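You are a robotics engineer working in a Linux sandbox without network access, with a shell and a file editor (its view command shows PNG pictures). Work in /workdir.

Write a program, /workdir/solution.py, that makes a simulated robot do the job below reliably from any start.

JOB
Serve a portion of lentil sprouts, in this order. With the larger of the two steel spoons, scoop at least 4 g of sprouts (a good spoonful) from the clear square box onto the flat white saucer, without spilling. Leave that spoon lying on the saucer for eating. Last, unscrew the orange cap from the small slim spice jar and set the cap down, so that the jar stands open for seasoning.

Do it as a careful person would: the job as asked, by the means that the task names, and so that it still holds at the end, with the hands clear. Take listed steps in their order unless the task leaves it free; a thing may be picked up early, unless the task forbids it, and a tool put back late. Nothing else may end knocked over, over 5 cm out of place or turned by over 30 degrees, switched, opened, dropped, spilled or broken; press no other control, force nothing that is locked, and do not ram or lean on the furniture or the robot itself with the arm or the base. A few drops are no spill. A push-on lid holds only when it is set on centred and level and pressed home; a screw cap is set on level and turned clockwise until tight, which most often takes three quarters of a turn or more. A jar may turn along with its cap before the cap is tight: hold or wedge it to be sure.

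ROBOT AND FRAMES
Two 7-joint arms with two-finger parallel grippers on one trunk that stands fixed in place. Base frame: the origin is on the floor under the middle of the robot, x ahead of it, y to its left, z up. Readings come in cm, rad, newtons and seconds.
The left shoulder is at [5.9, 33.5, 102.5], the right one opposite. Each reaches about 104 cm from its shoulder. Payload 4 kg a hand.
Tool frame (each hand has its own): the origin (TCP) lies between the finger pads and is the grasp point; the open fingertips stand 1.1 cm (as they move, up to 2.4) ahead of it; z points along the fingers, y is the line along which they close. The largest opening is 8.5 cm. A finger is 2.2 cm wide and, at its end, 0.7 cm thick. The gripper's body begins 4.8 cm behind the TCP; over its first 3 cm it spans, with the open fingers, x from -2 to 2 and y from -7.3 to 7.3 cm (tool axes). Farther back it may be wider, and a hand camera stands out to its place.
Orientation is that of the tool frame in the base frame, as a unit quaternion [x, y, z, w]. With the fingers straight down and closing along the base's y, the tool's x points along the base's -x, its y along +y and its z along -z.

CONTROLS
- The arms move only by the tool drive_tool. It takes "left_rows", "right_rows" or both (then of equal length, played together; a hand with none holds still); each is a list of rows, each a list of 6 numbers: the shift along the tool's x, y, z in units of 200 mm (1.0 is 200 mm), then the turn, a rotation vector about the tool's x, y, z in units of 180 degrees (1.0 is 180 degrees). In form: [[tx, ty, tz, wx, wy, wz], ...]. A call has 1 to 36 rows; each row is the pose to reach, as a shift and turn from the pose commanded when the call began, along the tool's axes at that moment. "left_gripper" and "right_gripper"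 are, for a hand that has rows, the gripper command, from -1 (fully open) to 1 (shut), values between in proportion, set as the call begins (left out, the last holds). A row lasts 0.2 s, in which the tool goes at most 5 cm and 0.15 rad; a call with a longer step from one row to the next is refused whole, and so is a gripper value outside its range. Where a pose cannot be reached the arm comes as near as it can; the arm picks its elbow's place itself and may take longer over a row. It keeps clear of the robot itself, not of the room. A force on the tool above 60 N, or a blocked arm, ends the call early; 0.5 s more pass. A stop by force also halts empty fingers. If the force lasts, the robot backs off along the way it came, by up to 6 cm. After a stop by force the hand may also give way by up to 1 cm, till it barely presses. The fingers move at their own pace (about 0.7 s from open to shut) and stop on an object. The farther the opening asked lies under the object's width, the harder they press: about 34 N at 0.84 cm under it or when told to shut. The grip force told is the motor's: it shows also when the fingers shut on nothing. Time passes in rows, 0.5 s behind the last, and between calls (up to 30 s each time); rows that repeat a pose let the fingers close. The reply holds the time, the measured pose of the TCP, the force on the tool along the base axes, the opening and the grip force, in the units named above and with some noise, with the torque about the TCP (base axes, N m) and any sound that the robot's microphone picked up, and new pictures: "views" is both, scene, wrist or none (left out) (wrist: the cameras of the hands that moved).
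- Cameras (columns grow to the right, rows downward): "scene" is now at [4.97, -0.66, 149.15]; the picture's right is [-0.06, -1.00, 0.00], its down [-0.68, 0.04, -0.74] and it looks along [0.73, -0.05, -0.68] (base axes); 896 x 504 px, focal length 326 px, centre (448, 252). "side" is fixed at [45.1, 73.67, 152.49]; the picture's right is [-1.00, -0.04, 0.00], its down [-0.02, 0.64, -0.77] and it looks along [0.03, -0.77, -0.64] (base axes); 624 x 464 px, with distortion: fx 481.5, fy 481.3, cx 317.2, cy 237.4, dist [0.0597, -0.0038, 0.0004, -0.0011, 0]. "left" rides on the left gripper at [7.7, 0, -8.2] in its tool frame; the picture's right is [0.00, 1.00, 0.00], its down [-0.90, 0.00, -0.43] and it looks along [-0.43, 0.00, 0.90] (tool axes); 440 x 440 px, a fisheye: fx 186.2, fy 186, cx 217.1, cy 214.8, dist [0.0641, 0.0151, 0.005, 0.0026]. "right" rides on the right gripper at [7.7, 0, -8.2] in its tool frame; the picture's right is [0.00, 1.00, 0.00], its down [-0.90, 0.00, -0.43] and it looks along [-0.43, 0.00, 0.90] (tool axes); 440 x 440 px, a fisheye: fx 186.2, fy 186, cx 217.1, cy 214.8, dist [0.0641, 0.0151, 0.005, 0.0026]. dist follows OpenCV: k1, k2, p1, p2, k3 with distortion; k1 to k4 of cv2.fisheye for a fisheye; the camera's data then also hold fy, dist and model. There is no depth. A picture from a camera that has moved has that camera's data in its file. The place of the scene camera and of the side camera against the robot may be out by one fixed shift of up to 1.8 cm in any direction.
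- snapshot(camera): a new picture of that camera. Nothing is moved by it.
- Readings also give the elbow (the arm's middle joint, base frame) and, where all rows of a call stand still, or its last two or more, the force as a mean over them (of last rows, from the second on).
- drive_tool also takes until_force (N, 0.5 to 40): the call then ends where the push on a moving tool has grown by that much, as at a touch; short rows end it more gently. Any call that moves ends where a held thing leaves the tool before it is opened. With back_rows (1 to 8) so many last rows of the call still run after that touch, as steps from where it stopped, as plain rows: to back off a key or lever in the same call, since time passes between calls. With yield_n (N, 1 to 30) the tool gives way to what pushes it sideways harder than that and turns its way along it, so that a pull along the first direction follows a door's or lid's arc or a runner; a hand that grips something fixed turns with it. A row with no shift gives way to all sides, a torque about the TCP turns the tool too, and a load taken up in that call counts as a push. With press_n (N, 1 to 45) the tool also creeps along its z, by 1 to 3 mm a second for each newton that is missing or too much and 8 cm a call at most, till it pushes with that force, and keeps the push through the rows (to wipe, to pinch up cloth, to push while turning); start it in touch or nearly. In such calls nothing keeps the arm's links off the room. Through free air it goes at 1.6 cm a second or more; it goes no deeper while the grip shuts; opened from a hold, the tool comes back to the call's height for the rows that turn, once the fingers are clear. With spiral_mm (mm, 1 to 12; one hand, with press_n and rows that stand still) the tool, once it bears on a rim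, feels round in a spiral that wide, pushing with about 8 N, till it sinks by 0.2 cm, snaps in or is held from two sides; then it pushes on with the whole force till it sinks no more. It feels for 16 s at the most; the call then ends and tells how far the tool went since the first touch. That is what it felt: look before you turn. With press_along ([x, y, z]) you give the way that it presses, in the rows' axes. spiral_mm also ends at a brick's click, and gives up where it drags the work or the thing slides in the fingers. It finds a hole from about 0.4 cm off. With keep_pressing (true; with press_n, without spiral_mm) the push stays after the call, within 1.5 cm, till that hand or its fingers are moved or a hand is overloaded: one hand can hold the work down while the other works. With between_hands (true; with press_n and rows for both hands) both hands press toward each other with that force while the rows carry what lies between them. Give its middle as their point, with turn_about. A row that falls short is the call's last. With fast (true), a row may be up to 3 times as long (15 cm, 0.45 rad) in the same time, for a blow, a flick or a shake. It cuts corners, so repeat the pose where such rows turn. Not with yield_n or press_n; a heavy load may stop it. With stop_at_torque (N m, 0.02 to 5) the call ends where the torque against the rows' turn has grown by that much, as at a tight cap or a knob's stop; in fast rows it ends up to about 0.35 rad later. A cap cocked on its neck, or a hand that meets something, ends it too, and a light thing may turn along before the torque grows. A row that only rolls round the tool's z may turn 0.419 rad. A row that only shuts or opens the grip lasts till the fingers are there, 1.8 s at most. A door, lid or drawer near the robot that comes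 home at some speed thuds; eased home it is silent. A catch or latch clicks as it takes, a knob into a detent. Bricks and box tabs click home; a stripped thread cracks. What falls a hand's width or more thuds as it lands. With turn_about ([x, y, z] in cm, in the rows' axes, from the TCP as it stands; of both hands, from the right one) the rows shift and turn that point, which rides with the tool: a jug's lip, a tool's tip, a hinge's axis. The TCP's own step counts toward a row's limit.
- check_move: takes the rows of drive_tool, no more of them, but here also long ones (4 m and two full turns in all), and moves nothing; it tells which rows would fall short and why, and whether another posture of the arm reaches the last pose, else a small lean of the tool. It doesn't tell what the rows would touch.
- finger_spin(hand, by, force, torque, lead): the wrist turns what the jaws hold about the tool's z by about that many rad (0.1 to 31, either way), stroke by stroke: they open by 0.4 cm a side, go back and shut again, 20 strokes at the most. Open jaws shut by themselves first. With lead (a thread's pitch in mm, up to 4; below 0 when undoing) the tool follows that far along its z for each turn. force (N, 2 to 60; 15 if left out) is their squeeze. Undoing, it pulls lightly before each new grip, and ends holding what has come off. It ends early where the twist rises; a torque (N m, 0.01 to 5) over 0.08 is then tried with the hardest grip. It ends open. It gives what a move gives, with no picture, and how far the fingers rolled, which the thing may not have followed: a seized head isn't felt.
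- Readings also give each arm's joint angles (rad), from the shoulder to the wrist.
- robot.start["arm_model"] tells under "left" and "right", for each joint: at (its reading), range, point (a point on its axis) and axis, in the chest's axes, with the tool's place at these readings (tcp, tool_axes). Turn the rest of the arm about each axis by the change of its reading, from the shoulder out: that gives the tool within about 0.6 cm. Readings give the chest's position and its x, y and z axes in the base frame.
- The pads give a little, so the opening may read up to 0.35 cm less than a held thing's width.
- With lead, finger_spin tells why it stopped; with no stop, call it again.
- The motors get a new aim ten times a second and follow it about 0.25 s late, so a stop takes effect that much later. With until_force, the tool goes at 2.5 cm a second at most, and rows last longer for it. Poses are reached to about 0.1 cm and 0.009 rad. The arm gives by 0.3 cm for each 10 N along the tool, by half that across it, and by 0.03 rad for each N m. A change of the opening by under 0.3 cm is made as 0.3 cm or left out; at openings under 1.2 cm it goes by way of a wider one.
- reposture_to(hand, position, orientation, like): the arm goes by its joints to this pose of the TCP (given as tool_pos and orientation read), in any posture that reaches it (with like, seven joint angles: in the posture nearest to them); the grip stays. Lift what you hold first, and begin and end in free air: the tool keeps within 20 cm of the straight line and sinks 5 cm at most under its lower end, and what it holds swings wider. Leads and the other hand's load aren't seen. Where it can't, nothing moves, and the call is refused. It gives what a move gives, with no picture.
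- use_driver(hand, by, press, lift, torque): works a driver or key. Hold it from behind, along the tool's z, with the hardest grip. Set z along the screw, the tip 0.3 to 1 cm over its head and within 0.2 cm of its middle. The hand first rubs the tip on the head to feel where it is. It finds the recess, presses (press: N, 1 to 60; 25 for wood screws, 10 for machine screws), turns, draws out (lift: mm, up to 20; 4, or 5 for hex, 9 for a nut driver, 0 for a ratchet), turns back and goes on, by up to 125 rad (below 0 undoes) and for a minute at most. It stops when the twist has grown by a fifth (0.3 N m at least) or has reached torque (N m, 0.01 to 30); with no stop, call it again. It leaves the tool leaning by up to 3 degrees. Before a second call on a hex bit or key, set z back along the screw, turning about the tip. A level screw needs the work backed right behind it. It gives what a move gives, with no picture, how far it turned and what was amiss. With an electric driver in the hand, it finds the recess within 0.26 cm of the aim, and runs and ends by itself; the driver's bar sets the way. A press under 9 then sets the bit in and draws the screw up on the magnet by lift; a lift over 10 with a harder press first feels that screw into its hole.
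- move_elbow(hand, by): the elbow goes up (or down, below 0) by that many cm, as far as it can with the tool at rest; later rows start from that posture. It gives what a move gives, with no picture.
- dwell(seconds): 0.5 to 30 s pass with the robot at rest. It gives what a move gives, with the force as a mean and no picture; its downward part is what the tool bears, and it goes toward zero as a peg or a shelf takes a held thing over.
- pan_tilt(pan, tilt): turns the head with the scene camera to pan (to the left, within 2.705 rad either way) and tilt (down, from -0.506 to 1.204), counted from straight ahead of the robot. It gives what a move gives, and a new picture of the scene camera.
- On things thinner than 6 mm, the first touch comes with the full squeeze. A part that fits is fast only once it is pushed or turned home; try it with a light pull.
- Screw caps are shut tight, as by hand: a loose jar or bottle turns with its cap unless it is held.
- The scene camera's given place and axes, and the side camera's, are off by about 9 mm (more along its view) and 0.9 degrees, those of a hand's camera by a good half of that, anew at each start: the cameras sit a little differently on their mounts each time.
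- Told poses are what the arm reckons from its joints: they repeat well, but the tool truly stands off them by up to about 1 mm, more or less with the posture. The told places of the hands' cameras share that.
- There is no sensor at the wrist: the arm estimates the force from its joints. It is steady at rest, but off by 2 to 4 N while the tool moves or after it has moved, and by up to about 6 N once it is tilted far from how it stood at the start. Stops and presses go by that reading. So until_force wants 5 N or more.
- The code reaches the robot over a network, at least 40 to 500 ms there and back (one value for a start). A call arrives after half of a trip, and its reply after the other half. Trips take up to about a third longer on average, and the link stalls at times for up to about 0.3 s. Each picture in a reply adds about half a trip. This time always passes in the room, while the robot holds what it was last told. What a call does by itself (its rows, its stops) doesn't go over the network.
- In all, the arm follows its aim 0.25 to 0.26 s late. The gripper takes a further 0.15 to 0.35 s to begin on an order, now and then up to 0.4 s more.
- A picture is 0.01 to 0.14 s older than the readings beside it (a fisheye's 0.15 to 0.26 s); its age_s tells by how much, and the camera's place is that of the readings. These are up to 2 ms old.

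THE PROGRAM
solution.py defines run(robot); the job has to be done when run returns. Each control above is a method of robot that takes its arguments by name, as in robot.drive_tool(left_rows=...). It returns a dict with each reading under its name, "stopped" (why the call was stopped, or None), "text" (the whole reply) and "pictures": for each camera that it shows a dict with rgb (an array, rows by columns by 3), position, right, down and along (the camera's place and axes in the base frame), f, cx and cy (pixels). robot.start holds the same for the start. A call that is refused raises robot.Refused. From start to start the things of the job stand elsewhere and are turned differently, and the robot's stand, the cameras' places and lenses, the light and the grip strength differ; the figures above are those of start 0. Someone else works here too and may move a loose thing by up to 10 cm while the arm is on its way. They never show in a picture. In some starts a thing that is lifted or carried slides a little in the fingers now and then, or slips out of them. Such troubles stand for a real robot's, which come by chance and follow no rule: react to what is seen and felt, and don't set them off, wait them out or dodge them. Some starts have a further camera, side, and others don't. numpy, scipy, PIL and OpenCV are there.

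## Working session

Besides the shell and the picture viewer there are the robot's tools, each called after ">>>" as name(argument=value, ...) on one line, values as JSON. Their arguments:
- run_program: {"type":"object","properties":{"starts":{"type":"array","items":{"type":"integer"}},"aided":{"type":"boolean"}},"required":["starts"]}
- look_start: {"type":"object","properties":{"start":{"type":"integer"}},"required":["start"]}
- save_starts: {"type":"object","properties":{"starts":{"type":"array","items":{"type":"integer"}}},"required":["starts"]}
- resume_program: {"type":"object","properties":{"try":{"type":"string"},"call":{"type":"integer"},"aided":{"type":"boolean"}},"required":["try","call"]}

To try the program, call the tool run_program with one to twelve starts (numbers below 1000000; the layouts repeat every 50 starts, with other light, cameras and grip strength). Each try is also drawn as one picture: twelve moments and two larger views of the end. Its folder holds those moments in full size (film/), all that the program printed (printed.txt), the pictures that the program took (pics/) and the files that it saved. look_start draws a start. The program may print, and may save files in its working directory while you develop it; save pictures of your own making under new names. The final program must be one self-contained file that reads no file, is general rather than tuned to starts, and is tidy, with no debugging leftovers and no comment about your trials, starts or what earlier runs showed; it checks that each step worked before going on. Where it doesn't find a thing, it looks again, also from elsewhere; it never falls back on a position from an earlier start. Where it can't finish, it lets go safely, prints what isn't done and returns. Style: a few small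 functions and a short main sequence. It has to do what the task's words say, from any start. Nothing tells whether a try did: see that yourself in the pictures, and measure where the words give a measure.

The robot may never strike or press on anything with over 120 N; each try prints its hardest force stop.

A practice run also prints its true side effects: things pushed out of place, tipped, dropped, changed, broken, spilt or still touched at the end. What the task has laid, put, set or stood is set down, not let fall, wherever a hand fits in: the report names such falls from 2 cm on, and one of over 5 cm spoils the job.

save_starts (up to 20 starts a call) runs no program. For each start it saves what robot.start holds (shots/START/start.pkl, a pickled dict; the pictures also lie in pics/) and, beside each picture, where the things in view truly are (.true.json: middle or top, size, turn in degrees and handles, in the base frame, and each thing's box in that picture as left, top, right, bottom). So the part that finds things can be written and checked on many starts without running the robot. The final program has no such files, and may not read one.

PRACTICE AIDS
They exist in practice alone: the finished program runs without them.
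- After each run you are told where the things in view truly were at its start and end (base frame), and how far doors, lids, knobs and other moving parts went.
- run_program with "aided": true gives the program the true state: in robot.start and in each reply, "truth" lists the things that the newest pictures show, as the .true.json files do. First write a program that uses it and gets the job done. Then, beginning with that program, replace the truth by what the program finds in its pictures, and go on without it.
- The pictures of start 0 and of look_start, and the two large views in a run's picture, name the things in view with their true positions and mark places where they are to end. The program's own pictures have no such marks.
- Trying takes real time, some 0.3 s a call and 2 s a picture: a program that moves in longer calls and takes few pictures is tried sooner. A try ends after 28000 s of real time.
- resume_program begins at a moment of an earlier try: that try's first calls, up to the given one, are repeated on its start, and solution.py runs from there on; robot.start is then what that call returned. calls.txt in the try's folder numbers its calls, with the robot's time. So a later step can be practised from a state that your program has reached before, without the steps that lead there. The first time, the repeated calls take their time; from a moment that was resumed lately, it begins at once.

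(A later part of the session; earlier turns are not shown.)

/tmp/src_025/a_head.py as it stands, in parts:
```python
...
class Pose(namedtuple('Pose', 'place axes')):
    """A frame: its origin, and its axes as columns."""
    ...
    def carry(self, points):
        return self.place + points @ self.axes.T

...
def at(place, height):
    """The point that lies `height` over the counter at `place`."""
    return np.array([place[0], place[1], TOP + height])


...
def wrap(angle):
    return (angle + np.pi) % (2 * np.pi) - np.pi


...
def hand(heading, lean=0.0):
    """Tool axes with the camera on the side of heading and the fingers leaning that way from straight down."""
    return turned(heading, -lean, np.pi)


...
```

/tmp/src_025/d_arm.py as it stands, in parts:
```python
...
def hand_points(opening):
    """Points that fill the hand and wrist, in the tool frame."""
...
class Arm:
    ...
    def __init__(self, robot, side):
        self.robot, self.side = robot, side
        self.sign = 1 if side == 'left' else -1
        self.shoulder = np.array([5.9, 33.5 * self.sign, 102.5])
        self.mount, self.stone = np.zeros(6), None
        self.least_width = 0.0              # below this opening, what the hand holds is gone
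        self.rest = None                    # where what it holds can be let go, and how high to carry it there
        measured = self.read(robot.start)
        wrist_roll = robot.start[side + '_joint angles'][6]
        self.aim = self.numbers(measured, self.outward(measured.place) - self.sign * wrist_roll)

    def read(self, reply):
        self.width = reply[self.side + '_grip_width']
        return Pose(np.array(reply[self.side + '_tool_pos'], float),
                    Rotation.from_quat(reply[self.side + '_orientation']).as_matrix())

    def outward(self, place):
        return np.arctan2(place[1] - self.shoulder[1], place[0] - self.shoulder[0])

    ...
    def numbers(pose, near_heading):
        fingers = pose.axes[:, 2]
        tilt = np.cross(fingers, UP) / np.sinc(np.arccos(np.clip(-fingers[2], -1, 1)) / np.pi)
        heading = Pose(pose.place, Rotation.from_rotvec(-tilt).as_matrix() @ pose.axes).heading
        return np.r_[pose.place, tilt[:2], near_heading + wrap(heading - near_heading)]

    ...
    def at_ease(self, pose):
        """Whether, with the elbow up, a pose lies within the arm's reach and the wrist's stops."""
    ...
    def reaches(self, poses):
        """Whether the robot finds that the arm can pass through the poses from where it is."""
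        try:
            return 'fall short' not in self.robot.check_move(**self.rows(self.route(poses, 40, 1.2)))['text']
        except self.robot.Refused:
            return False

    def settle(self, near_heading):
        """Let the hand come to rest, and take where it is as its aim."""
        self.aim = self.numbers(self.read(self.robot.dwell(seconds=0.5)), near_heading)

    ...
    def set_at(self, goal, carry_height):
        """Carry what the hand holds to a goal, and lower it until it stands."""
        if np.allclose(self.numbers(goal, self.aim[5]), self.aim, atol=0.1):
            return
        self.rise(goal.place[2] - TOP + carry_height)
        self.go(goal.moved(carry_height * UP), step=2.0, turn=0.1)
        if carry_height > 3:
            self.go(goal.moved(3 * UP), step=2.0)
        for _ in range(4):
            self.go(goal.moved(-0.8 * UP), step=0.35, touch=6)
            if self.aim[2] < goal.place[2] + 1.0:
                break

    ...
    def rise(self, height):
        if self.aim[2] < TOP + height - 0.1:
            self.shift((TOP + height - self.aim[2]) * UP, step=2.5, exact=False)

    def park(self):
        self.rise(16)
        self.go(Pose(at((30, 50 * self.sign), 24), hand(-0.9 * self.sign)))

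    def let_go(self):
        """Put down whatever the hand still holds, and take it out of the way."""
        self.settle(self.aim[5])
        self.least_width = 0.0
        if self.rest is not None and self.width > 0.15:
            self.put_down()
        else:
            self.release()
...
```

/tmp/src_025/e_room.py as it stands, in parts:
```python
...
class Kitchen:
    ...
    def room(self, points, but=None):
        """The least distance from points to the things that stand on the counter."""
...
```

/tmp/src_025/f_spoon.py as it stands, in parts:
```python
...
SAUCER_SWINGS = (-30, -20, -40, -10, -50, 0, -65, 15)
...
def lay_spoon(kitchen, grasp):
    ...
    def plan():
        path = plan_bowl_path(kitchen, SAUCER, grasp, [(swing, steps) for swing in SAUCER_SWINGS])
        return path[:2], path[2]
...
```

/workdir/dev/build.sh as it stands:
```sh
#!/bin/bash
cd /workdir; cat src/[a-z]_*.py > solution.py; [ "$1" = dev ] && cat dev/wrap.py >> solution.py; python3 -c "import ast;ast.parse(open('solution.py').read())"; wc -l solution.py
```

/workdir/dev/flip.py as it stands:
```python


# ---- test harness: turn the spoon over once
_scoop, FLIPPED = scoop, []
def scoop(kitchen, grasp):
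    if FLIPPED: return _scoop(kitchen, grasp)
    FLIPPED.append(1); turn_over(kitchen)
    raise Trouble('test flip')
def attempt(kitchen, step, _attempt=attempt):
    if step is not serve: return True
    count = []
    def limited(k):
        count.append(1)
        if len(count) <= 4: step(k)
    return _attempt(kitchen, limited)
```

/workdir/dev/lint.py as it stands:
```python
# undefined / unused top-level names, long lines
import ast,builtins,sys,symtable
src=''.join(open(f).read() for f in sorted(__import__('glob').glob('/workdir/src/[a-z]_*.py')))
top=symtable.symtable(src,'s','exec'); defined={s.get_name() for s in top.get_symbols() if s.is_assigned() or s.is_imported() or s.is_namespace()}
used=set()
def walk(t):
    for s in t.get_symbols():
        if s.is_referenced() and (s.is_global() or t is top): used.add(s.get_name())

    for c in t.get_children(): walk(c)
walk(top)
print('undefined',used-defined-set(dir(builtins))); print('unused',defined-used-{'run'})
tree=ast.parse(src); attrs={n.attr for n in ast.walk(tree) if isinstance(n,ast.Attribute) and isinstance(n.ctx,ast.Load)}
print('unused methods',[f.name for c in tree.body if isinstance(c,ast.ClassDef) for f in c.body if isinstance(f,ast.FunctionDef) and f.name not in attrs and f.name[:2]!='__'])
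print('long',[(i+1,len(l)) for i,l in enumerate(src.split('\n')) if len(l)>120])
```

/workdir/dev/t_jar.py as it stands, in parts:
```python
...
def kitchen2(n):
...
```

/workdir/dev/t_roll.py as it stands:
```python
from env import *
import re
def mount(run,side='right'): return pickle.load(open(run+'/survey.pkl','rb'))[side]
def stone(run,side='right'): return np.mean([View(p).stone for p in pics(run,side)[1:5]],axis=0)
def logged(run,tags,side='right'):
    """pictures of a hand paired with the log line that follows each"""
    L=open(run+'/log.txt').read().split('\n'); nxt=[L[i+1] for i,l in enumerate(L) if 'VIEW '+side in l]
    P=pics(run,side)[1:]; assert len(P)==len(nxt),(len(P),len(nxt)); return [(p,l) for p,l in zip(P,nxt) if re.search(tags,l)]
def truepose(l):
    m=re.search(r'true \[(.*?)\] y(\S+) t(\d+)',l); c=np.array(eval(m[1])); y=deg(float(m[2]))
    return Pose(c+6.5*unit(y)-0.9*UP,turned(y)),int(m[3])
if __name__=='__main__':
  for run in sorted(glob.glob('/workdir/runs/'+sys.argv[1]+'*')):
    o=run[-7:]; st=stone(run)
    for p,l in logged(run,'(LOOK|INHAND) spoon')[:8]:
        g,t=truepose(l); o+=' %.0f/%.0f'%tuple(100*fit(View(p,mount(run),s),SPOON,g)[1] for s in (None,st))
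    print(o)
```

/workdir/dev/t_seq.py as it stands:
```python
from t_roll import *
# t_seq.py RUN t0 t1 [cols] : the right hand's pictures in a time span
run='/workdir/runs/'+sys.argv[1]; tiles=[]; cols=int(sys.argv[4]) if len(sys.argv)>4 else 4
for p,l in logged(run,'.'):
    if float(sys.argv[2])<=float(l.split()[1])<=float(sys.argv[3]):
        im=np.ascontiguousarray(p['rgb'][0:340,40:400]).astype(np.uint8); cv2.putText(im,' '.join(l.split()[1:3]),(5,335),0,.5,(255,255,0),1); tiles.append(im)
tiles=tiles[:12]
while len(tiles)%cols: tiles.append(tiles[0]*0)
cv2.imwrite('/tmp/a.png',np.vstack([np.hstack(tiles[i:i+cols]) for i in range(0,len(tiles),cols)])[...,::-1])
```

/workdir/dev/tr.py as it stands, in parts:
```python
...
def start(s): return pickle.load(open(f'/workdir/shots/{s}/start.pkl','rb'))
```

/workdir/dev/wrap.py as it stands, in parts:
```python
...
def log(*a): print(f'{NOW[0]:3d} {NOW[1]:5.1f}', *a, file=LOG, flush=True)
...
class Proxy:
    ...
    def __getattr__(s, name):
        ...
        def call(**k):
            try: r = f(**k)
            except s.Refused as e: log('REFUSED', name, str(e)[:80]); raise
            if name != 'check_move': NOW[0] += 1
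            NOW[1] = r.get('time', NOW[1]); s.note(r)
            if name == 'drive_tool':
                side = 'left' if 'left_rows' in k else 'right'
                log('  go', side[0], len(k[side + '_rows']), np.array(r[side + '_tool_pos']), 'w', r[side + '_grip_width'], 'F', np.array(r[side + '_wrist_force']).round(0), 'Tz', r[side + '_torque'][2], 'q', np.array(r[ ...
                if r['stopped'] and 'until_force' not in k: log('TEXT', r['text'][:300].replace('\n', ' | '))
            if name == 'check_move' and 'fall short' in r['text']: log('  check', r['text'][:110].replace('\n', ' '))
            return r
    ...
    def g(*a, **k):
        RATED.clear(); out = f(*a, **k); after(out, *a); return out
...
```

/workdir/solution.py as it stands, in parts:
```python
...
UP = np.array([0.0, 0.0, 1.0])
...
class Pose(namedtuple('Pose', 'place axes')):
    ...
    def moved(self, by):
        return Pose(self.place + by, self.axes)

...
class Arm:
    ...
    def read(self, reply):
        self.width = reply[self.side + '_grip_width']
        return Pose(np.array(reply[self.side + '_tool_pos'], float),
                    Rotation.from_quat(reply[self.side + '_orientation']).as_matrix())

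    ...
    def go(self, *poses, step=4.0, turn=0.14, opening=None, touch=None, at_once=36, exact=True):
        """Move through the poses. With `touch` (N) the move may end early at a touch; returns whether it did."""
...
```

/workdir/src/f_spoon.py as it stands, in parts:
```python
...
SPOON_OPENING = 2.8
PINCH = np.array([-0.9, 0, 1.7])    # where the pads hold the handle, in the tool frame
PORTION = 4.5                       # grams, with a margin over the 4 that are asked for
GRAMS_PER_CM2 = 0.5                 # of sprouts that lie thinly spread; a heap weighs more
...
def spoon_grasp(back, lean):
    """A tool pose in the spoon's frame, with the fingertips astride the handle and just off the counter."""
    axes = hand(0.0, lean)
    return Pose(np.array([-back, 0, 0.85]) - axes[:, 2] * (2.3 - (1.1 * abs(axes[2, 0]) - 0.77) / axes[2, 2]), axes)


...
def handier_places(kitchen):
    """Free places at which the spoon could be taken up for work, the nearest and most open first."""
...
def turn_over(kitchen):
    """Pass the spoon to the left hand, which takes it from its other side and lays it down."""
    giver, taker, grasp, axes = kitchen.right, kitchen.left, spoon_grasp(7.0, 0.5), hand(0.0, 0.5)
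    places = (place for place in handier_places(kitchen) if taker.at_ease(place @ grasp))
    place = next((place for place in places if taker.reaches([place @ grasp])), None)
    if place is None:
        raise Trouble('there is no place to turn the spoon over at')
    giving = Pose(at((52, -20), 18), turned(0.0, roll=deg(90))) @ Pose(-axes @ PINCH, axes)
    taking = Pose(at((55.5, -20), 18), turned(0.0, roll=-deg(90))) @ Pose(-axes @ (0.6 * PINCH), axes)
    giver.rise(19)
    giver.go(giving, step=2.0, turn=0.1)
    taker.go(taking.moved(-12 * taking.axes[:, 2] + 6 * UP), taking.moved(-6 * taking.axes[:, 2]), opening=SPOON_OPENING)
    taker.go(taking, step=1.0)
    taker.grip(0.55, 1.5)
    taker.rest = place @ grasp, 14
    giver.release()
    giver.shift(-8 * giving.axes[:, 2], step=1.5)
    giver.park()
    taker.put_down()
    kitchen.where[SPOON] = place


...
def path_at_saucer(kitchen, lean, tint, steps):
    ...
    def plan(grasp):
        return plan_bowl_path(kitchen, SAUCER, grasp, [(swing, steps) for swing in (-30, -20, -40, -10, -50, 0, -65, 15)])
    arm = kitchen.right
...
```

```bash
cd /workdir; python3 - <<'EOF'
p='src/f_spoon.py'; s=open(p).read()
def sub(a,b):
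    global s
    assert s.count(a)==1,a
    s=s.replace(a,b)
sub('''    taker.go(taking.moved(-12 * taking.axes[:, 2] + 6 * UP), taking.moved(-6 * taking.axes[:, 2]), opening=SPOON_OPENING)
''','''    back = -6 * taking.axes[:, 2]
    taker.go(taking.moved(2 * back + 6 * UP), taking.moved(back), opening=SPOON_OPENING)
''')
sub('''[(swing, steps) for swing in (-30, -20, -40, -10, -50, 0, -65, 15)])''','''[(swing, steps) for swing in SAUCER_SWINGS])''')
sub('''PORTION = ''','''SAUCER_SWINGS = (-30, -20, -40, -10, -50, 0, -65, 15)       # degrees between the spoon and the arm's way outward
PORTION = ''')
open(p,'w').write(s)
EOF
python3 dev/lint.py; dev/build.sh dev && cat dev/flip.py >> solution.py
```

```text
undefined set()
unused {'spoon_press'}
unused methods []
long []
1256 solution.py
```

>>> run_program(starts=[100,102,106,118], aided=true)

```text
start 100: the program ran to its end; ended at 288 s after 214 calls; force stops 0; side effects: none; picture: runs/026_start100/film.png
truly, at the start (base frame, cm): spoon middle [51.6, -15.6, 90.9], turned -35.0 degrees; sprout box middle [56.0, 3.1, 93.3], turned -90.0 degrees; saucer middle [51.6, 31.1, 90.9], turned 74.0 degrees; spice jar middle [74.3, -0.3, 95.0], turned -140.0 degrees; lid middle [74.3, -0.3, 99.4], turned -140.0 degrees
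truly, at the end (base frame, cm): spoon middle [46.4, 30.9, 91.9], turned 27.0 degrees; sprout box middle [56.0, 3.1, 93.3], turned -90.0 degrees; saucer middle [51.6, 31.1, 90.9], turned 74.0 degrees; spice jar middle [74.3, -0.3, 95.0], turned -140.0 degrees; tumbler middle [75.0, 45.1, 94.6], turned -90.0 degrees; lid middle [74.3, -0.3, 99.4], turned -140.0 degrees; top counter drawer middle [62.7, 58.0, 77.8], slid to 0.0 (shut 0.0, open 47.5); teaspoon middle [73.0, 55.1, 90.7], turned 10.0 degrees
truly, parts that move: top counter drawer slides from 0 (shut) to 475 (open) mm: 0 at the start, 0 to 0 on the way, 0 at the end; mill head turns from 0 (shut) to 360 (open) degrees: 0 at the start, 0 to 0 on the way, 0 at the end; kitchen scale tare button slides from 0 (shut) to 2 (open) mm: -0 at the start, -0 to -0 on the way, -0 at the end
Trouble: there is no place to turn the spoon over at

start 102: the program ran to its end; ended at 470 s after 257 calls; force stops 0; side effects: none; picture: runs/026_start102/film.png
truly, at the start (base frame, cm): spoon middle [42.6, -33.3, 90.9], turned -77.0 degrees; sprout box middle [49.1, -6.4, 93.3], turned -32.0 degrees; saucer middle [48.0, 17.0, 90.9], turned -90.0 degrees; spice jar middle [73.9, 19.1, 95.0], turned -93.0 degrees
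truly, at the end (base frame, cm): spoon middle [42.6, 17.3, 91.8], turned 21.0 degrees; sprout box middle [49.1, -6.4, 93.3], turned -32.0 degrees; saucer middle [48.0, 17.0, 90.9], turned -90.0 degrees; spice jar middle [73.9, 19.1, 95.0], turned -93.0 degrees; lid middle [73.9, 19.1, 99.4], turned -93.0 degrees; tumbler middle [67.0, 40.0, 94.6], turned -90.0 degrees; teaspoon middle [65.0, 50.0, 90.7], turned 10.0 degrees
truly, parts that move: kitchen scale tare button slides from 0 (shut) to 2 (open) mm: -0 at the start, -0 to -0 on the way, -0 at the end; mill head turns from 0 (shut) to 360 (open) degrees: 0 at the start, 0 to 0 on the way, 0 at the end; top counter drawer slides from 0 (shut) to 475 (open) mm: 0 at the start, 0 to 0 on the way, 0 at the end
Trouble: test flip
Trouble: the spoon was upside down, and has to be taken up again

start 106: the program ran to its end; ended at 173 s after 83 calls; force stops 0; side effects: spoon tipped; picture: runs/026_start106/film.png
truly, at the start (base frame, cm): spoon middle [55.8, -20.7, 90.9], turned 171.0 degrees; sprout box middle [50.3, 3.6, 93.3], turned -164.0 degrees; saucer middle [45.1, 29.7, 90.9], turned -92.0 degrees; spice jar middle [58.6, 37.3, 95.0], turned 79.0 degrees; lid middle [58.6, 37.3, 99.4], turned 79.0 degrees; tumbler middle [65.0, 48.1, 94.6], turned -90.0 degrees; teaspoon middle [63.0, 58.1, 90.7], turned 10.0 degrees; mill head middle [74.0, 64.1, 102.1], turned to 0.0 degrees (shut 0.0, open 360.0); top counter drawer middle [52.7, 53.0, 77.8], slid to 0.0 (shut 0.0, open 47.5); lid middle [70.0, 74.0, 112.7], turned -80.0 degrees; bottle cap middle [78.4, 24.3, 108.6], turned -70.0 degrees; pepper mill middle [74.0, 64.1, 95.1], turned -90.0 degrees; vinegar bottle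 middle [70.0, 74.0, 101.6], turned -80.0 degrees; oil bottle middle [78.4, 24.3, 99.6], turned -70.0 degrees
truly, at the end (base frame, cm): spoon middle [63.5, -10.7, 91.0], turned 21.0 degrees; sprout box middle [50.3, 3.6, 93.3], turned -164.0 degrees; saucer middle [45.1, 29.7, 90.9], turned -92.0 degrees; spice jar middle [58.6, 37.3, 95.0], turned 79.0 degrees; lid middle [58.6, 37.3, 99.4], turned 79.0 degrees; kitchen scale tare button middle [58.9, -43.7, 91.9], slid to -0.0 (shut 0.0, open 0.2); tumbler middle [65.0, 48.1, 94.6], turned -90.0 degrees; top counter drawer middle [52.7, 53.0, 77.8], slid to 0.0 (shut 0.0, open 47.5); teaspoon middle [63.0, 58.1, 90.7], turned 10.0 degrees; cereal bowl middle [66.0, -58.0, 93.4], turned -90.0 degrees; sponge middle [60.0, -74.5, 91.6]
truly, parts that move: mill head turns from 0 (shut) to 360 (open) degrees: 0 at the start, 0 to 0 on the way, 0 at the end; top counter drawer slides from 0 (shut) to 475 (open) mm: 0 at the start, 0 to 0 on the way, 0 at the end; kitchen scale tare button slides from 0 (shut) to 2 (open) mm: -0 at the start, -0 to -0 on the way, -0 at the end; kettle switch turns from 0 (shut) to 14 (open) degrees: 0 at the start, 0 to 0 on the way, 0 at the end; dial turns from 0 (shut) to 355 (open) degrees: 0 at the start, 0 to 0 on the way, 0 at the end
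Trouble: test flip
The hands cannot be cleared: the left hand was stopped: out of reach
Not done: the sprouts are not served with the spoon on the saucer, and the jar is shut.

start 118: the program ran to its end; ended at 147 s after 60 calls; force stops 0; side effects: spoon tipped; picture: runs/026_start118/film.png
truly, at the start (base frame, cm): spoon middle [56.0, -32.3, 90.9], turned -55.0 degrees; sprout box middle [56.0, -2.1, 93.3], turned -90.0 degrees; saucer middle [57.3, 17.6, 90.9], turned 83.0 degrees; spice jar middle [83.3, 19.5, 95.0], turned 94.0 degrees
truly, at the end (base frame, cm): spoon middle [47.5, -25.6, 91.0], turned -69.0 degrees; sprout box middle [56.0, -2.1, 93.3], turned -90.0 degrees; saucer middle [57.3, 17.6, 90.9], turned 83.0 degrees; spice jar middle [83.3, 19.5, 95.0], turned 94.0 degrees
truly, parts that move: mill head turns from 0 (shut) to 360 (open) degrees: 0 at the start, 0 to 0 on the way, 0 at the end; top counter drawer slides from 0 (shut) to 475 (open) mm: 0 at the start, 0 to 0 on the way, 0 at the end; kitchen scale tare button slides from 0 (shut) to 2 (open) mm: -0 at the start, -0 to -0 on the way, -0 at the end; right bowl cupboard door turns from 0 (shut) to 108 (open) degrees: 0 at the start, 0 to 0 on the way, 0 at the end
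Trouble: test flip
The hands cannot be cleared: the left hand was stopped: out of reach
Not done: the sprouts are not served with the spoon on the saucer, and the jar is shut.
```

```bash
cd /workdir; for s in 100 102; do echo == $s; grep -E "TROUBLE|FULL|SURVEY spoon|MOVED|SEEN|GRAMS|PRE |POST" runs/026_start$s/log.txt | cut -c1-150 | head -40; done; for s in 106 118; do echo == $s; grep -v -e VIEW -e check runs/026_start$s/log.txt | tail -19 | sed 's/ Tz [-0-9.]*//; s/  */ /g' | cut -c1-150; done
```

```text
== 100
 27  46.7 SURVEY spoon true [51.6, -15.6, 90.9] y-35.0 t0 err [-0.02  0.21  0.  ] -0deg
 38  81.0 TROUBLE there is no place to turn the spoon over at
 77 150.2 SURVEY spoon true [51.7, -15.6, 90.9] y-36.0 t4 err [0.05 0.24 0.  ] -1deg
103 208.0 FULL True 11
108 214.4 SEEN full_spoon w 1.07 dip -3 pitch -9 true [45.7, 28.4, 95.6] y25.0 t7 err [-0.13 -0.07  0.18] -0deg
112 229.2 GRAMS sprouts area 7.5 [45.5, 33.2, 97.3] 25.0
128 253.3 FULL True 10
133 259.1 SEEN full_spoon w 1.07 dip -1 pitch -7 true [45.8, 28.5, 95.6] y25.0 t7 err [-0.14 -0.15  0.  ] -0deg
137 273.7 GRAMS sprouts area 12.1 [45.4, 33.2, 97.4] 25.0
143 278.4 SEEN empty_spoon w 1.07 dip 0 pitch 3 true [46.3, 30.8, 96.3] y25.0 t5 err [ 0.   -0.03 -0.09] -0deg
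146 282.4 PRE [46.4, 30.8, 92.0] 25.0 5
148 284.2 POST [46.4, 30.9, 91.8] 26.0 6
151 287.5 GRAMS steel area 14.6 [46.4, 30.9, 91.9] 26.0
== 102
 27  49.2 SURVEY spoon true [42.6, -33.3, 90.9] y-77.0 t0 err [-0.21  0.09  0.  ] 0deg
 51 134.7 TROUBLE test flip
 85 190.9 SURVEY spoon true [65.0, 0.6, 91.0] y-49.0 t177 err [-0.65  0.97 -0.1 ] 2deg
111 252.9 FULL False 166
126 275.1 FULL False 166
139 316.0 TROUBLE the spoon was upside down, and has to be taken up again
173 371.8 SURVEY spoon true [65.8, 0.2, 90.9] y-44.0 t17 err [-0.26  0.05  0.  ] -1deg
199 432.8 FULL True 10
204 439.1 SEEN full_spoon w 1.09 dip 0 pitch -6 true [41.8, 14.7, 95.4] y21.0 t6 err [-0.16 -0.07  0.12] -1deg
208 454.4 GRAMS sprouts area 10.2 [41.9, 19.6, 97.4] 21.0
214 459.5 SEEN empty_spoon w 1.09 dip 2 pitch 5 true [42.6, 17.2, 96.1] y20.0 t4 err [-0.13 -0.05 -0.08] 0deg
217 464.0 PRE [42.6, 17.3, 92.0] 21.0 2
219 466.1 POST [42.6, 17.3, 91.8] 21.0 5
222 469.7 GRAMS steel area 12.3 [42.6, 17.3, 91.8] 21.0
== 106
 62 124.9 go r 4 [ 59.12 -22.19 108.93] w 1.08 F [ 1. -2. -1.] q [ 0.12 0.83 -0.08] el 144 
 63 129.9 go r 22 [ 51.91 -21.88 107.92] w 1.08 F [-2. -4. -2.] q [-1.5 1.16 1.22] el 134 
 64 135.7 go l 26 [ 52.42 -13.68 108.22] w 2.75 F [-0. 2. -0.] q [-2.6 1.1 1.54] el 136 
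 65 137.8 go l 7 [ 55.3 -18.93 108.24] w 2.75 F [ 1. 2. -1.] q [-2.65 0.99 1.54] el 134 
 66 140.3 go l 3 [ 55.3 -18.9 108.19] w 0.79 F [ 0. 2. -1.] q [-2.65 0.99 1.55] el 134 
 67 142.4 go r 3 [ 51.92 -21.88 108.15] w 2.75 F [-2. -3. -1.] q [-1.5 1.16 1.22] el 134 
 68 144.4 go r 7 [ 48.02 -28.9 107.92] w 2.75 F [-2. -4. -2.] q [-1.29 1.3 1.13] el 135 
 69 149.7 go r 23 [ 29.85 -49.94 113.86] w 2.75 F [-0. -3. -2.] q [-0.03 1.57 1.56] el 144 
 70 154.1 go l 19 [ 62.39 -11.08 106.94] w 0.79 F [-1. 1. -2.] q [-2.35 -1.67 1.93] el 126 
 71 156.1 go l 7 [ 62.53 -11.07 95.98] w 0.79 F [-0. 1. -0.] q [-2.35 -1.37 1.7 ] el 126 
 72 159.3 go l 12 [ 62.48 -11.12 92.66] w 0.79 F [0. 2. 2.] q [-2.33 -1.31 1.65] el 126 stopped in row 12 (left hand): the force on the tool changed b
 73 161.7 go l 3 [ 62.48 -11.13 92.64] w 2.45 F [1. 2. 2.] q [-2.33 -1.31 1.65] el 126 
 74 163.1 go l 4 [ 62.52 -11.17 96.53] w 2.45 F [0. 1. 0.] q [-2.33 -1.39 1.71] el 126 
 74 163.1 TROUBLE test flip
 76 165.8 go l 3 [ 62.52 -11.16 96.55] w 4.16 F [0. 1. 0.] q [-2.33 -1.39 1.71] el 126 
 77 167.4 go l 5 [ 62.47 -11.11 106.02] w 4.16 F [0. 0. 1.] q [-2.32 -1.65 1.9 ] el 126 
 78 172.8 go l 19 [ 33.09 44.06 113.06] w 4.16 F [-1. 0. -2.] q [-2.35 -2.05 3.06] el 129 REACH
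 78 172.8 TROUBLE the left hand was stopped: out of reach
 78 172.8 END {'spoon': ([63.5, -10.7, 91.0], 21.0, 177), 'sprout box': ([50.3, 3.6, 93.3], -164.0, 0), 'saucer': ([45.1, 29.7, 90.9], -92.0, 0), 'spi
== 118
 39 95.1 go r 4 [ 53.38 -28.45 108.99] w 1.08 F [ 1. -2. -2.] q [ 0.67 1.37 -1.63] el 142 
 40 101.0 go r 25 [ 51.93 -21.91 107.97] w 1.08 F [-2. -4. -2.] q [-1.45 1.02 1.18] el 132 
 41 107.0 go l 26 [ 52.6 -13.58 107.98] w 2.81 F [0. 6. 7.] q [-2.6 1.09 1.56] el 136 
 42 109.3 go l 7 [ 55.46 -18.87 107.96] w 2.81 F [0. 6. 8.] q [-2.65 0.98 1.56] el 134 
 43 111.4 go l 3 [ 55.47 -18.84 107.99] w 0.8 F [0. 6. 8.] q [-2.65 0.98 1.56] el 134 
 44 113.2 go r 3 [ 51.93 -21.92 107.96] w 2.76 F [-2. -4. -1.] q [-1.45 1.02 1.18] el 132 
 45 115.5 go r 7 [ 48.12 -28.93 108.03] w 2.76 F [-1. -2. -1.] q [-1.23 1.17 1.07] el 133 
 46 121.0 go r 23 [ 30. -49.93 114.02] w 2.76 F [ 3. 1. -1.] q [-0.03 1.59 1.57] el 144 
 47 127.6 go l 29 [ 46.99 -24.63 106.6 ] w 0.8 F [2. 3. 1.] q [-2.19 -1.22 2.94] el 129 
 48 129.8 go l 7 [ 47.02 -24.59 95.58] w 0.8 F [2. 2. 2.] q [-2.1 -0.97 2.81] el 126 
 49 132.9 go l 12 [ 47.03 -24.58 92.65] w 0.8 F [2. 2. 5.] q [-2.06 -0.92 2.77] el 125 stopped in row 11 (left hand): the force on the tool changed by
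 50 135.2 go l 3 [ 47.03 -24.58 92.65] w 2.56 F [2. 2. 5.] q [-2.06 -0.92 2.77] el 125 
 51 136.8 go l 4 [ 46.97 -24.56 96.64] w 2.56 F [1. 3. 1.] q [-2.11 -1. 2.82] el 127 
 51 136.8 TROUBLE test flip
 53 140.1 go l 3 [ 46.99 -24.54 96.61] w 4.24 F [1. 3. 1.] q [-2.11 -0.99 2.82] el 127 
 54 141.9 go l 5 [ 47.04 -24.59 106.03] w 4.24 F [1. 3. 2.] q [-2.19 -1.21 2.93] el 129 
 55 146.4 go l 21 [ 32.16 40.56 112.73] w 4.24 F [ 1. -2. -2.] q [-2.42 -2.05 3.06] el 127 REACH
 55 146.4 TROUBLE the left hand was stopped: out of reach
 55 146.4 END {'spoon': ([47.5, -25.6, 91.0], -69.0, 177), 'sprout box': ([56.0, -2.1, 93.3], -90.0, 0), 'saucer': ([57.3, 17.6, 90.9], 83.0, 0), 'spi
```

```bash
cd /workdir/dev; python3 t_seq.py 026_start100 214 290 6
```

```text
(no output)
```

View /tmp/a.png

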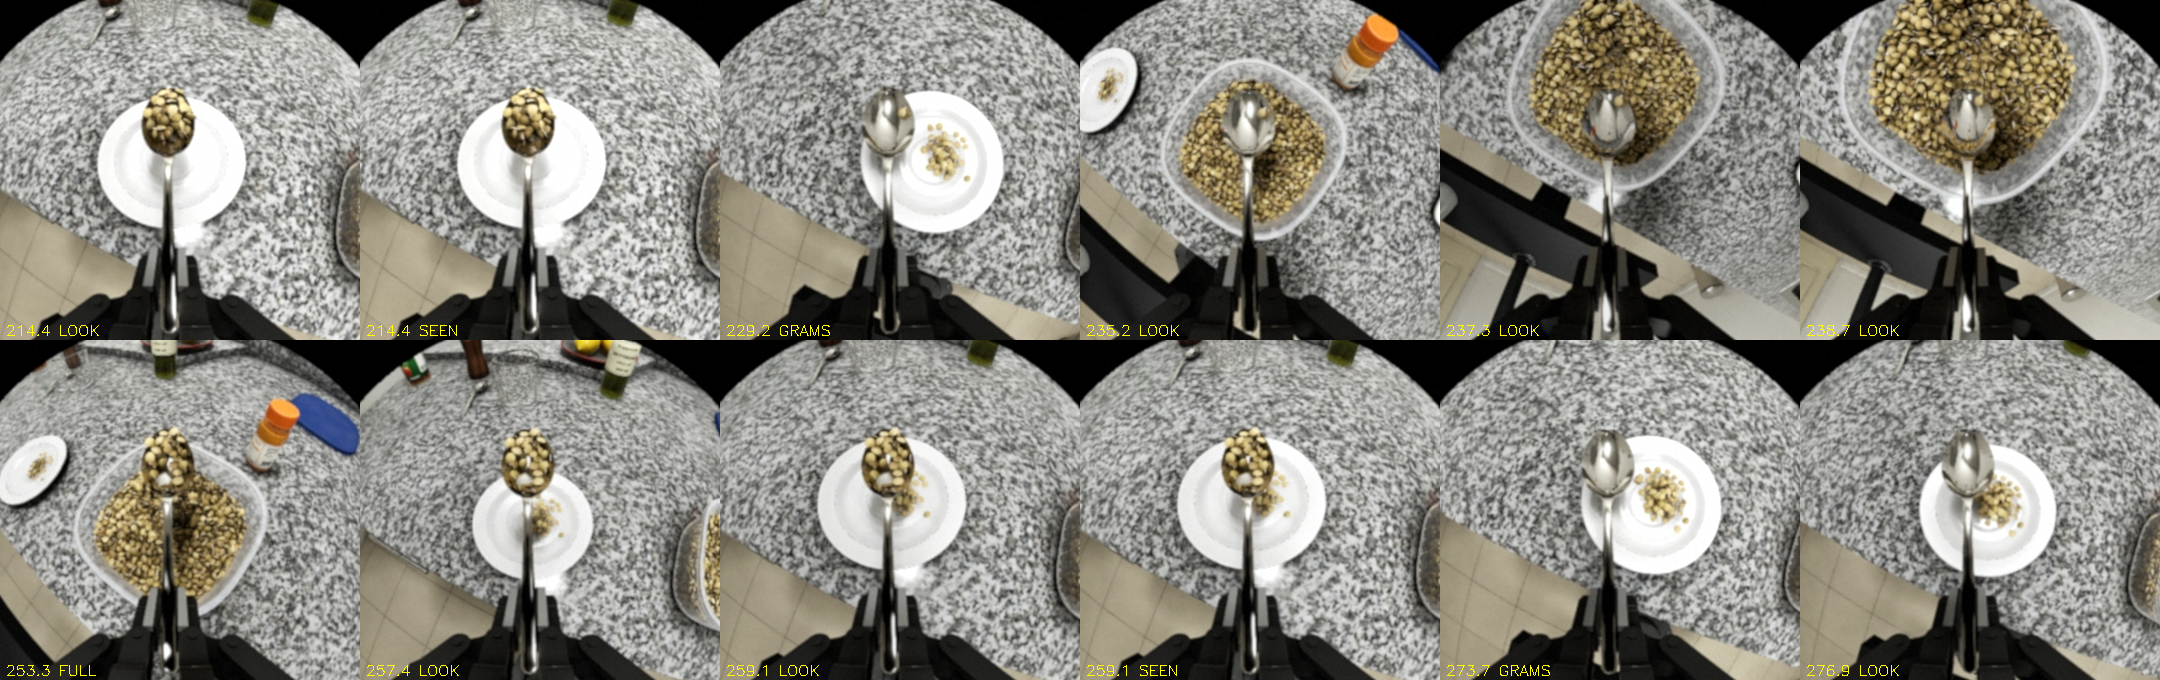

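```bash
cd /workdir; cat dev/ed.py; python3 - <<'EOF'
def edit(p):
    global s,path
    path=p; s=open(p).read()
def sub(a,b):
    global s
    assert s.count(a)==1,a
    s=s.replace(a,b); open(path,'w').write(s)
edit('src/f_spoon.py')
sub('''    places = (place for place in handier_places(kitchen) if taker.at_ease(place @ grasp))
    place = next((place for place in places if taker.reaches([place @ grasp])), None)
''','''    place = next((place for place in handier_places(kitchen) if taker.at_ease(place @ grasp)), None)
''')
edit('src/d_arm.py')
sub('''        measured = self.read(robot.start)
        wrist_roll = robot.start[side + '_joint angles'][6]
        self.aim = self.numbers(measured, self.outward(measured.place) - self.sign * wrist_roll)
''','''        self.parked_joints = None
        measured = self.read(robot.start)
        self.aim = self.numbers(measured, self.outward(measured.place) - self.sign * self.joints[6])
''')
sub('''        self.width = reply[self.side + '_grip_width']
''','''        self.width, self.joints = reply[self.side + '_grip_width'], list(reply[self.side + '_joint angles'])
''')
sub('''    def park(self):
        self.rise(16)
        self.go(Pose(at((30, 50 * self.sign), 24), hand(-0.9 * self.sign)))
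''','''    def park(self):
        """Take the hand out of the way, and unwind the arm if it has got into another posture."""
        parked = Pose(at((30, 50 * self.sign), 24), hand(-0.9 * self.sign))
        self.rise(16)
        self.go(parked, exact=False)
        self.parked_joints = self.parked_joints or self.joints
        if np.abs(np.subtract(self.joints, self.parked_joints)).max() > 1.0:
            self.robot.reposture_to(hand=self.side, position=parked.place.tolist(), like=self.parked_joints,
                                    orientation=Rotation.from_matrix(parked.axes).as_quat().tolist())
            self.settle(parked.heading)
''')
edit('dev/wrap.py')
sub('''            if name == 'check_move' and''','''            if name == 'reposture_to': log('REPOSTURE', k['hand'], np.array(r[k['hand'] + '_joint angles']), r['stopped'])
            if name == 'check_move' and''')
EOF
grep -h " go [lr] .*\(\[ *\(29\.[89]\|30\.\)[0-9]* *-\?\(49\.\|50\.\)\)" runs/02[246]*/log.txt | sed 's/.*go \(.\).* q /\1 /' | awk '{print}' | tr -d '[]' | awk '{printf "%s %.1f %.1f %.1f\n",$1,$2,$3,$4}' | sort | uniq -c | sort -rn | head -30; python3 dev/lint.py; dev/build.sh dev
```

```text
def sub(p, old, new):
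    p='/workdir/'+p; s=open(p).read(); assert s.count(old)==1,(p,old,s.count(old)); open(p,'w').write(s.replace(old,new))
def between(p, a, b, new):
    p='/workdir/'+p; s=open(p).read(); i=s.index(a); j=s.index(b,i) if b else len(s); open(p,'w').write(s[:i]+new+s[j:])
     75 l 0.0 1.6 1.5
     70 l -0.1 1.6 1.6
     47 r 0.0 1.6 1.5
     24 l -0.0 1.6 1.5
     22 l -0.0 1.6 1.6
     20 r 0.1 1.6 1.4
     19 r -0.0 1.6 1.5
     19 l 0.1 1.6 1.5
     11 r -0.1 1.6 1.6
      8 l 0.1 1.6 1.4
      7 r -0.0 1.6 1.6
      7 l 0.6 1.9 0.6
      5 l 0.5 1.8 0.8
      4 r 0.6 1.8 0.7
      4 r 0.4 1.7 0.9
      4 r 0.1 1.6 1.5
      4 l 0.7 1.9 0.6
      4 l 0.5 1.7 0.9
      3 l 0.6 1.8 0.7
      3 l 0.2 1.6 1.3
      2 r 0.7 2.0 0.4
      2 r 0.7 2.0 0.3
      2 r 0.7 1.9 0.5
      2 r 0.6 1.9 0.6
      2 r 0.4 1.7 1.0
      2 r 0.2 1.6 1.3
      1 r 0.8 2.0 0.4
      1 r 0.8 2.0 0.3
      1 r 0.6 1.9 0.7
      1 l 0.2 1.6 1.2
undefined set()
unused {'spoon_press'}
unused methods []
long []
1263 solution.py
```

```bash
cd /workdir; sed -i 's/self.parked_joints)).max() > 1.0:/self.parked_joints)).max() > np.pi \/ 2:/' src/d_arm.py; dev/build.sh dev && cat dev/flip.py >> solution.py
```

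```text
1263 solution.py
```

>>> run_program(starts=[150,156,168], aided=true)

```text
start 150: the program ran to its end; ended at 568 s after 264 calls; force stops 0; side effects: none; picture: runs/027_start150/film.png
truly, at the start (base frame, cm): spoon middle [51.6, -15.6, 90.9], turned -35.0 degrees; sprout box middle [56.0, 3.1, 93.3], turned -90.0 degrees; saucer middle [51.6, 31.1, 90.9], turned 74.0 degrees; spice jar middle [74.3, -0.3, 95.0], turned -140.0 degrees; lid middle [74.3, -0.3, 99.4], turned -140.0 degrees; kitchen scale tare button middle [68.9, -38.7, 91.9], slid to -0.0 (shut 0.0, open 0.2)
truly, at the end (base frame, cm): spoon middle [46.1, 30.5, 91.8], turned 24.0 degrees; sprout box middle [56.0, 3.1, 93.3], turned -90.0 degrees; saucer middle [51.6, 31.1, 90.9], turned 74.0 degrees; spice jar middle [74.3, -0.3, 95.0], turned -140.0 degrees; tumbler middle [75.0, 45.1, 94.6], turned -90.0 degrees; lid middle [74.3, -0.3, 99.4], turned -140.0 degrees; top counter drawer middle [62.7, 58.0, 77.8], slid to 0.0 (shut 0.0, open 47.5); teaspoon middle [73.0, 55.1, 90.7], turned 10.0 degrees
truly, parts that move: kitchen scale tare button slides from 0 (shut) to 2 (open) mm: -0 at the start, -0 to -0 on the way, -0 at the end; top counter drawer slides from 0 (shut) to 475 (open) mm: 0 at the start, 0 to 0 on the way, 0 at the end; mill head turns from 0 (shut) to 360 (open) degrees: 0 at the start, 0 to 0 on the way, 0 at the end
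Trouble: test flip
Trouble: the spoon was upside down, and has to be taken up again

start 156: the program ran to its end; ended at 149 s after 67 calls; force stops 0; side effects: spoon tipped; spoon is still touched; picture: runs/027_start156/film.png
truly, at the start (base frame, cm): spoon middle [55.8, -20.7, 90.9], turned 171.0 degrees; sprout box middle [50.3, 3.6, 93.3], turned -164.0 degrees; saucer middle [45.1, 29.7, 90.9], turned -92.0 degrees; spice jar middle [58.6, 37.3, 95.0], turned 79.0 degrees; lid middle [58.6, 37.3, 99.4], turned 79.0 degrees
truly, at the end (base frame, cm): spoon middle [58.8, -21.3, 105.4], turned 12.0 degrees; sprout box middle [50.3, 3.6, 93.3], turned -164.0 degrees; saucer middle [45.1, 29.7, 90.9], turned -92.0 degrees; spice jar middle [58.6, 37.3, 95.0], turned 79.0 degrees; kitchen scale middle [67.5, -38.2, 90.9], turned -90.0 degrees; kitchen scale tare button middle [58.9, -43.7, 91.9], slid to -0.0 (shut 0.0, open 0.2); box lid middle [90.0, -13.0, 90.5], turned -90.0 degrees; jar lid middle [95.0, -33.5, 97.4], turned -90.0 degrees; cereal bowl middle [66.0, -58.0, 93.4], turned -90.0 degrees; lentil jar middle [95.0, -33.5, 93.9], turned -90.0 degrees; dial middle [90.0, -45.0, 94.8], turned to 0.0 degrees (shut 0.0, open 355.0); kitchen timer middle [90.0, -45.0, 91.7], turned -90.0 degrees; sponge middle [60.0, -74.5, 91.6]
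truly, parts that move: top counter drawer slides from 0 (shut) to 475 (open) mm: 0 at the start, 0 to 0 on the way, 0 at the end; kitchen scale tare button slides from 0 (shut) to 2 (open) mm: -0 at the start, -0 to -0 on the way, -0 at the end; mill head turns from 0 (shut) to 360 (open) degrees: 0 at the start, 0 to 0 on the way, 0 at the end; kettle switch turns from 0 (shut) to 14 (open) degrees: 0 at the start, 0 to 0 on the way, 0 at the end; dial turns from 0 (shut) to 355 (open) degrees: 0 at the start, 0 to 0 on the way, 0 at the end
Trouble: the left hand was stopped: out of reach
The hands cannot be cleared: the left hand was stopped: out of reach
Not done: the sprouts are not served with the spoon on the saucer, and the jar is shut.

start 168: the program ran to its end; ended at 136 s after 50 calls; force stops 0; side effects: spoon tipped; spoon is still touched; picture: runs/027_start168/film.png
truly, at the start (base frame, cm): spoon middle [56.0, -32.3, 90.9], turned -55.0 degrees; sprout box middle [56.0, -2.1, 93.3], turned -90.0 degrees; saucer middle [57.3, 17.6, 90.9], turned 83.0 degrees; spice jar middle [83.3, 19.5, 95.0], turned 94.0 degrees
truly, at the end (base frame, cm): spoon middle [56.4, -32.6, 105.6], turned -72.0 degrees; sprout box middle [56.0, -2.1, 93.3], turned -90.0 degrees; saucer middle [57.3, 17.6, 90.9], turned 83.0 degrees; spice jar middle [83.3, 19.5, 95.0], turned 94.0 degrees; kitchen scale tare button middle [68.9, -38.7, 91.9], slid to -0.0 (shut 0.0, open 0.2); kitchen scale middle [77.5, -33.2, 90.9], turned -90.0 degrees; cereal bowl middle [76.0, -53.0, 93.4], turned -90.0 degrees; sponge middle [70.0, -69.5, 91.6]
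truly, parts that move: mill head turns from 0 (shut) to 360 (open) degrees: 0 at the start, 0 to 0 on the way, 0 at the end; top counter drawer slides from 0 (shut) to 475 (open) mm: 0 at the start, 0 to 0 on the way, 0 at the end; kitchen scale tare button slides from 0 (shut) to 2 (open) mm: -0 at the start, -0 to -0 on the way, -0 at the end; right bowl cupboard door turns from 0 (shut) to 108 (open) degrees: 0 at the start, 0 to 0 on the way, 0 at the end
Trouble: the left hand was stopped: out of reach
The hands cannot be cleared: the left hand was stopped: out of reach
Not done: the sprouts are not served with the spoon on the saucer, and the jar is shut.
```

```bash
cd /workdir; for s in 150; do echo == $s; grep -E "TROUBLE|FULL|SURVEY spoon|MOVED|SEEN|GRAMS|PRE |POST" runs/027_start$s/log.txt | cut -c1-150 | head -40; done; for s in 156 168; do echo == $s; grep -v -e VIEW -e check runs/027_start$s/log.txt | tail -7 | sed 's/ Tz [-0-9.]*//; s/  */ /g' | cut -c1-150; done
```

```text
== 150
 27  51.7 SURVEY spoon true [51.6, -15.6, 90.9] y-35.0 t0 err [-0.01  0.11  0.  ] -0deg
 51 130.1 TROUBLE test flip
 56 160.6 REPOSTURE left [-0.06 -0.07  0.52  1.62  0.03  1.58  1.48] None
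 87 211.7 SURVEY spoon true [55.4, -18.2, 91.0] y17.0 t177 err [-0.35 -0.02 -0.1 ] 1deg
113 274.4 FULL False 174
128 297.9 FULL False 172
141 338.7 TROUBLE the spoon was upside down, and has to be taken up again
146 364.1 REPOSTURE left [-0.17 -0.07  0.42  1.62  0.03  1.58  1.49] None
177 415.4 SURVEY spoon true [55.9, -17.9, 90.9] y17.0 t4 err [0.07 0.03 0.  ] 0deg
203 475.3 FULL True 10
208 482.8 SEEN full_spoon w 1.01 dip 5 pitch -1 true [45.5, 28.2, 95.2] y25.0 t4 err [0.21 0.1  0.02] -0deg
212 498.4 GRAMS sprouts area 3.2 [45.2, 33.1, 97.4] 25.0
228 526.1 FULL True 3
233 533.5 SEEN full_spoon w 1.01 dip 9 pitch 3 true [45.3, 28.2, 94.8] y25.0 t4 err [0.32 0.13 0.12] -0deg
237 549.2 GRAMS sprouts area 15.1 [45.1, 33.1, 97.4] 25.0
243 554.9 SEEN empty_spoon w 1.01 dip 11 pitch 14 true [45.8, 30.7, 95.5] y25.0 t13 err [ 0.34  0.09 -0.03] -0deg
246 560.9 PRE [46.1, 30.5, 92.0] 25.0 3
248 563.2 POST [46.1, 30.5, 91.8] 24.0 5
251 567.0 GRAMS steel area 9.6 [46.1, 30.5, 91.8] 24.0
== 156
 61 137.0 go r 7 [ 48.07 -28.94 107.88] w 2.76 F [0. 3. 2.] q [-1.4 1.71 1.22] el 137 
 62 142.3 go r 23 [ 29.95 -49.99 113.93] w 2.76 F [0. 0. 0.] q [0. 1.58 1.52] el 145 
 63 146.8 go l 19 [ 58.15 -21.4 106.72] w 0.78 F [-1. 0. -1.] q [-2.48 -1.7 2.04] el 121 REACH
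 63 146.8 TROUBLE the left hand was stopped: out of reach
 65 149.1 go l 3 [ 58.09 -21.3 106.67] w 0.78 F [-2. -0. -0.] q [-2.48 -1.7 2.04] el 121 REACH
 65 149.1 TROUBLE the left hand was stopped: out of reach
 65 149.1 END {'spoon': ([58.8, -21.3, 105.4], 12.0, 179), 'sprout box': ([50.3, 3.6, 93.3], -164.0, 0), 'saucer': ([45.1, 29.7, 90.9], -92.0, 0), 'sp
== 168
 45 120.7 go r 7 [ 48.07 -28.93 108.01] w 2.76 F [-3. 1. -2.] q [-1.39 1.68 1.2 ] el 137 
 46 126.2 go r 23 [ 30.01 -50.01 113.96] w 2.76 F [ 0. -0. 0.] q [0.01 1.58 1.51] el 144 
 47 133.6 go l 31 [ 56.04 -31.49 106.78] w 0.8 F [ 1. -2. 2.] q [-0.66 1.49 0.4 ] el 120 REACH
 47 133.6 TROUBLE the left hand was stopped: out of reach
 49 136.2 go l 3 [ 56.08 -31.45 106.62] w 0.8 F [ 0. -2. 4.] q [-0.67 1.5 0.4 ] el 120 REACH
 49 136.2 TROUBLE the left hand was stopped: out of reach
 49 136.2 END {'spoon': ([56.4, -32.6, 105.6], -72.0, 176), 'sprout box': ([56.0, -2.1, 93.3], -90.0, 0), 'saucer': ([57.3, 17.6, 90.9], 83.0, 0), 'sp
```

```bash
cd /workdir/dev; python3 - <<'EOF'
from ed import *
sub('src/f_spoon.py','''    place = next((place for place in handier_places(kitchen) if taker.at_ease(place @ grasp)), None)
''','''    place = next((place for place in handier_places(kitchen) if taker.at_ease(place @ grasp.moved(18 * UP))), None)
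''')
sub('src/f_spoon.py',"taker.rest = place @ grasp, 14","taker.rest = place @ grasp, 12")
sub('src/d_arm.py','''        self.go(goal.moved(carry_height * UP), step=2.0, turn=0.1)
        if carry_height > 3:
            self.go(goal.moved(3 * UP), step=2.0)
        for _ in range(4):
            self.go(goal.moved(-0.8 * UP), step=0.35, touch=6)
''','''        self.go(goal.moved(carry_height * UP), step=2.0, turn=0.1, exact=False)
        if carry_height > 3:
            self.go(goal.moved(3 * UP), step=2.0, exact=False)
        for _ in range(4):
            self.go(goal.moved(-0.8 * UP), step=0.35, touch=6, exact=False)
''')
EOF
cat > t_flip.py <<'EOF'
from t_jar import *
o=[]
for n in range(40):
    k=kitchen2(n); g=spoon_grasp(7.,.5); P=handier_places(k)
    p=next((p for p in P if k.left.at_ease(p@g.moved(18*UP))),None)
    o.append(f'{n}:{len(P)} '+('NONE' if p is None else '%d,%d,%d r%.0f'%(*p.place[:2],np.degrees(p.heading),k.room((p@g).carry(hand_points(2.8))))))
print(' | '.join(o))
EOF
python3 t_flip.py; python3 lint.py; cd ..; dev/build.sh dev
```

```text
0:125 66,-20,-12 r4 | 1:160 46,-40,-59 r7 | 2:143 46,-40,-79 r6 | 3:107 46,-40,-79 r4 | 4:106 46,-40,-79 r6 | 5:181 58,-24,-14 r3 | 6:216 62,-20,-11 r5 | 7:259 58,-12,22 r5 | 8:280 58,-12,22 r3 | 9:184 50,-40,-58 r9 | 10:125 58,-28,-18 r2 | 11:80 62,-28,-44 r3 | 12:248 58,-24,-14 r8 | 13:320 58,-8,26 r4 | 14:196 66,-20,-12 r3 | 15:243 62,-20,-11 r4 | 16:349 66,-16,-8 r10 | 17:289 70,-16,-9 r7 | 18:90 58,-32,-48 r5 | 19:183 62,-24,-15 r11 | 20:98 46,-40,-79 r4 | 21:138 54,-36,-52 r5 | 22:70 58,-32,-48 r3 | 23:213 66,-20,-12 r5 | 24:236 54,-24,-13 r5 | 25:67 58,-32,-68 r4 | 26:92 58,-32,-48 r5 | 27:80 58,-32,-48 r4 | 28:240 66,-20,-12 r5 | 29:281 70,-16,-9 r6 | 30:245 58,-12,22 r5 | 31:207 54,-32,-23 r9 |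 32:109 54,-32,-68 r5 | 33:187 50,-40,-58 r9 | 34:249 62,-20,-11 r7 | 35:213 50,-20,-7 r3 | 36:251 54,-28,-18 r10 | 37:229 50,-32,-68 r9 | 38:166 54,-20,-9 r2 | 39:113 58,-28,-18 r1
undefined set()
unused {'spoon_press'}
unused methods []
long []
1263 solution.py
```

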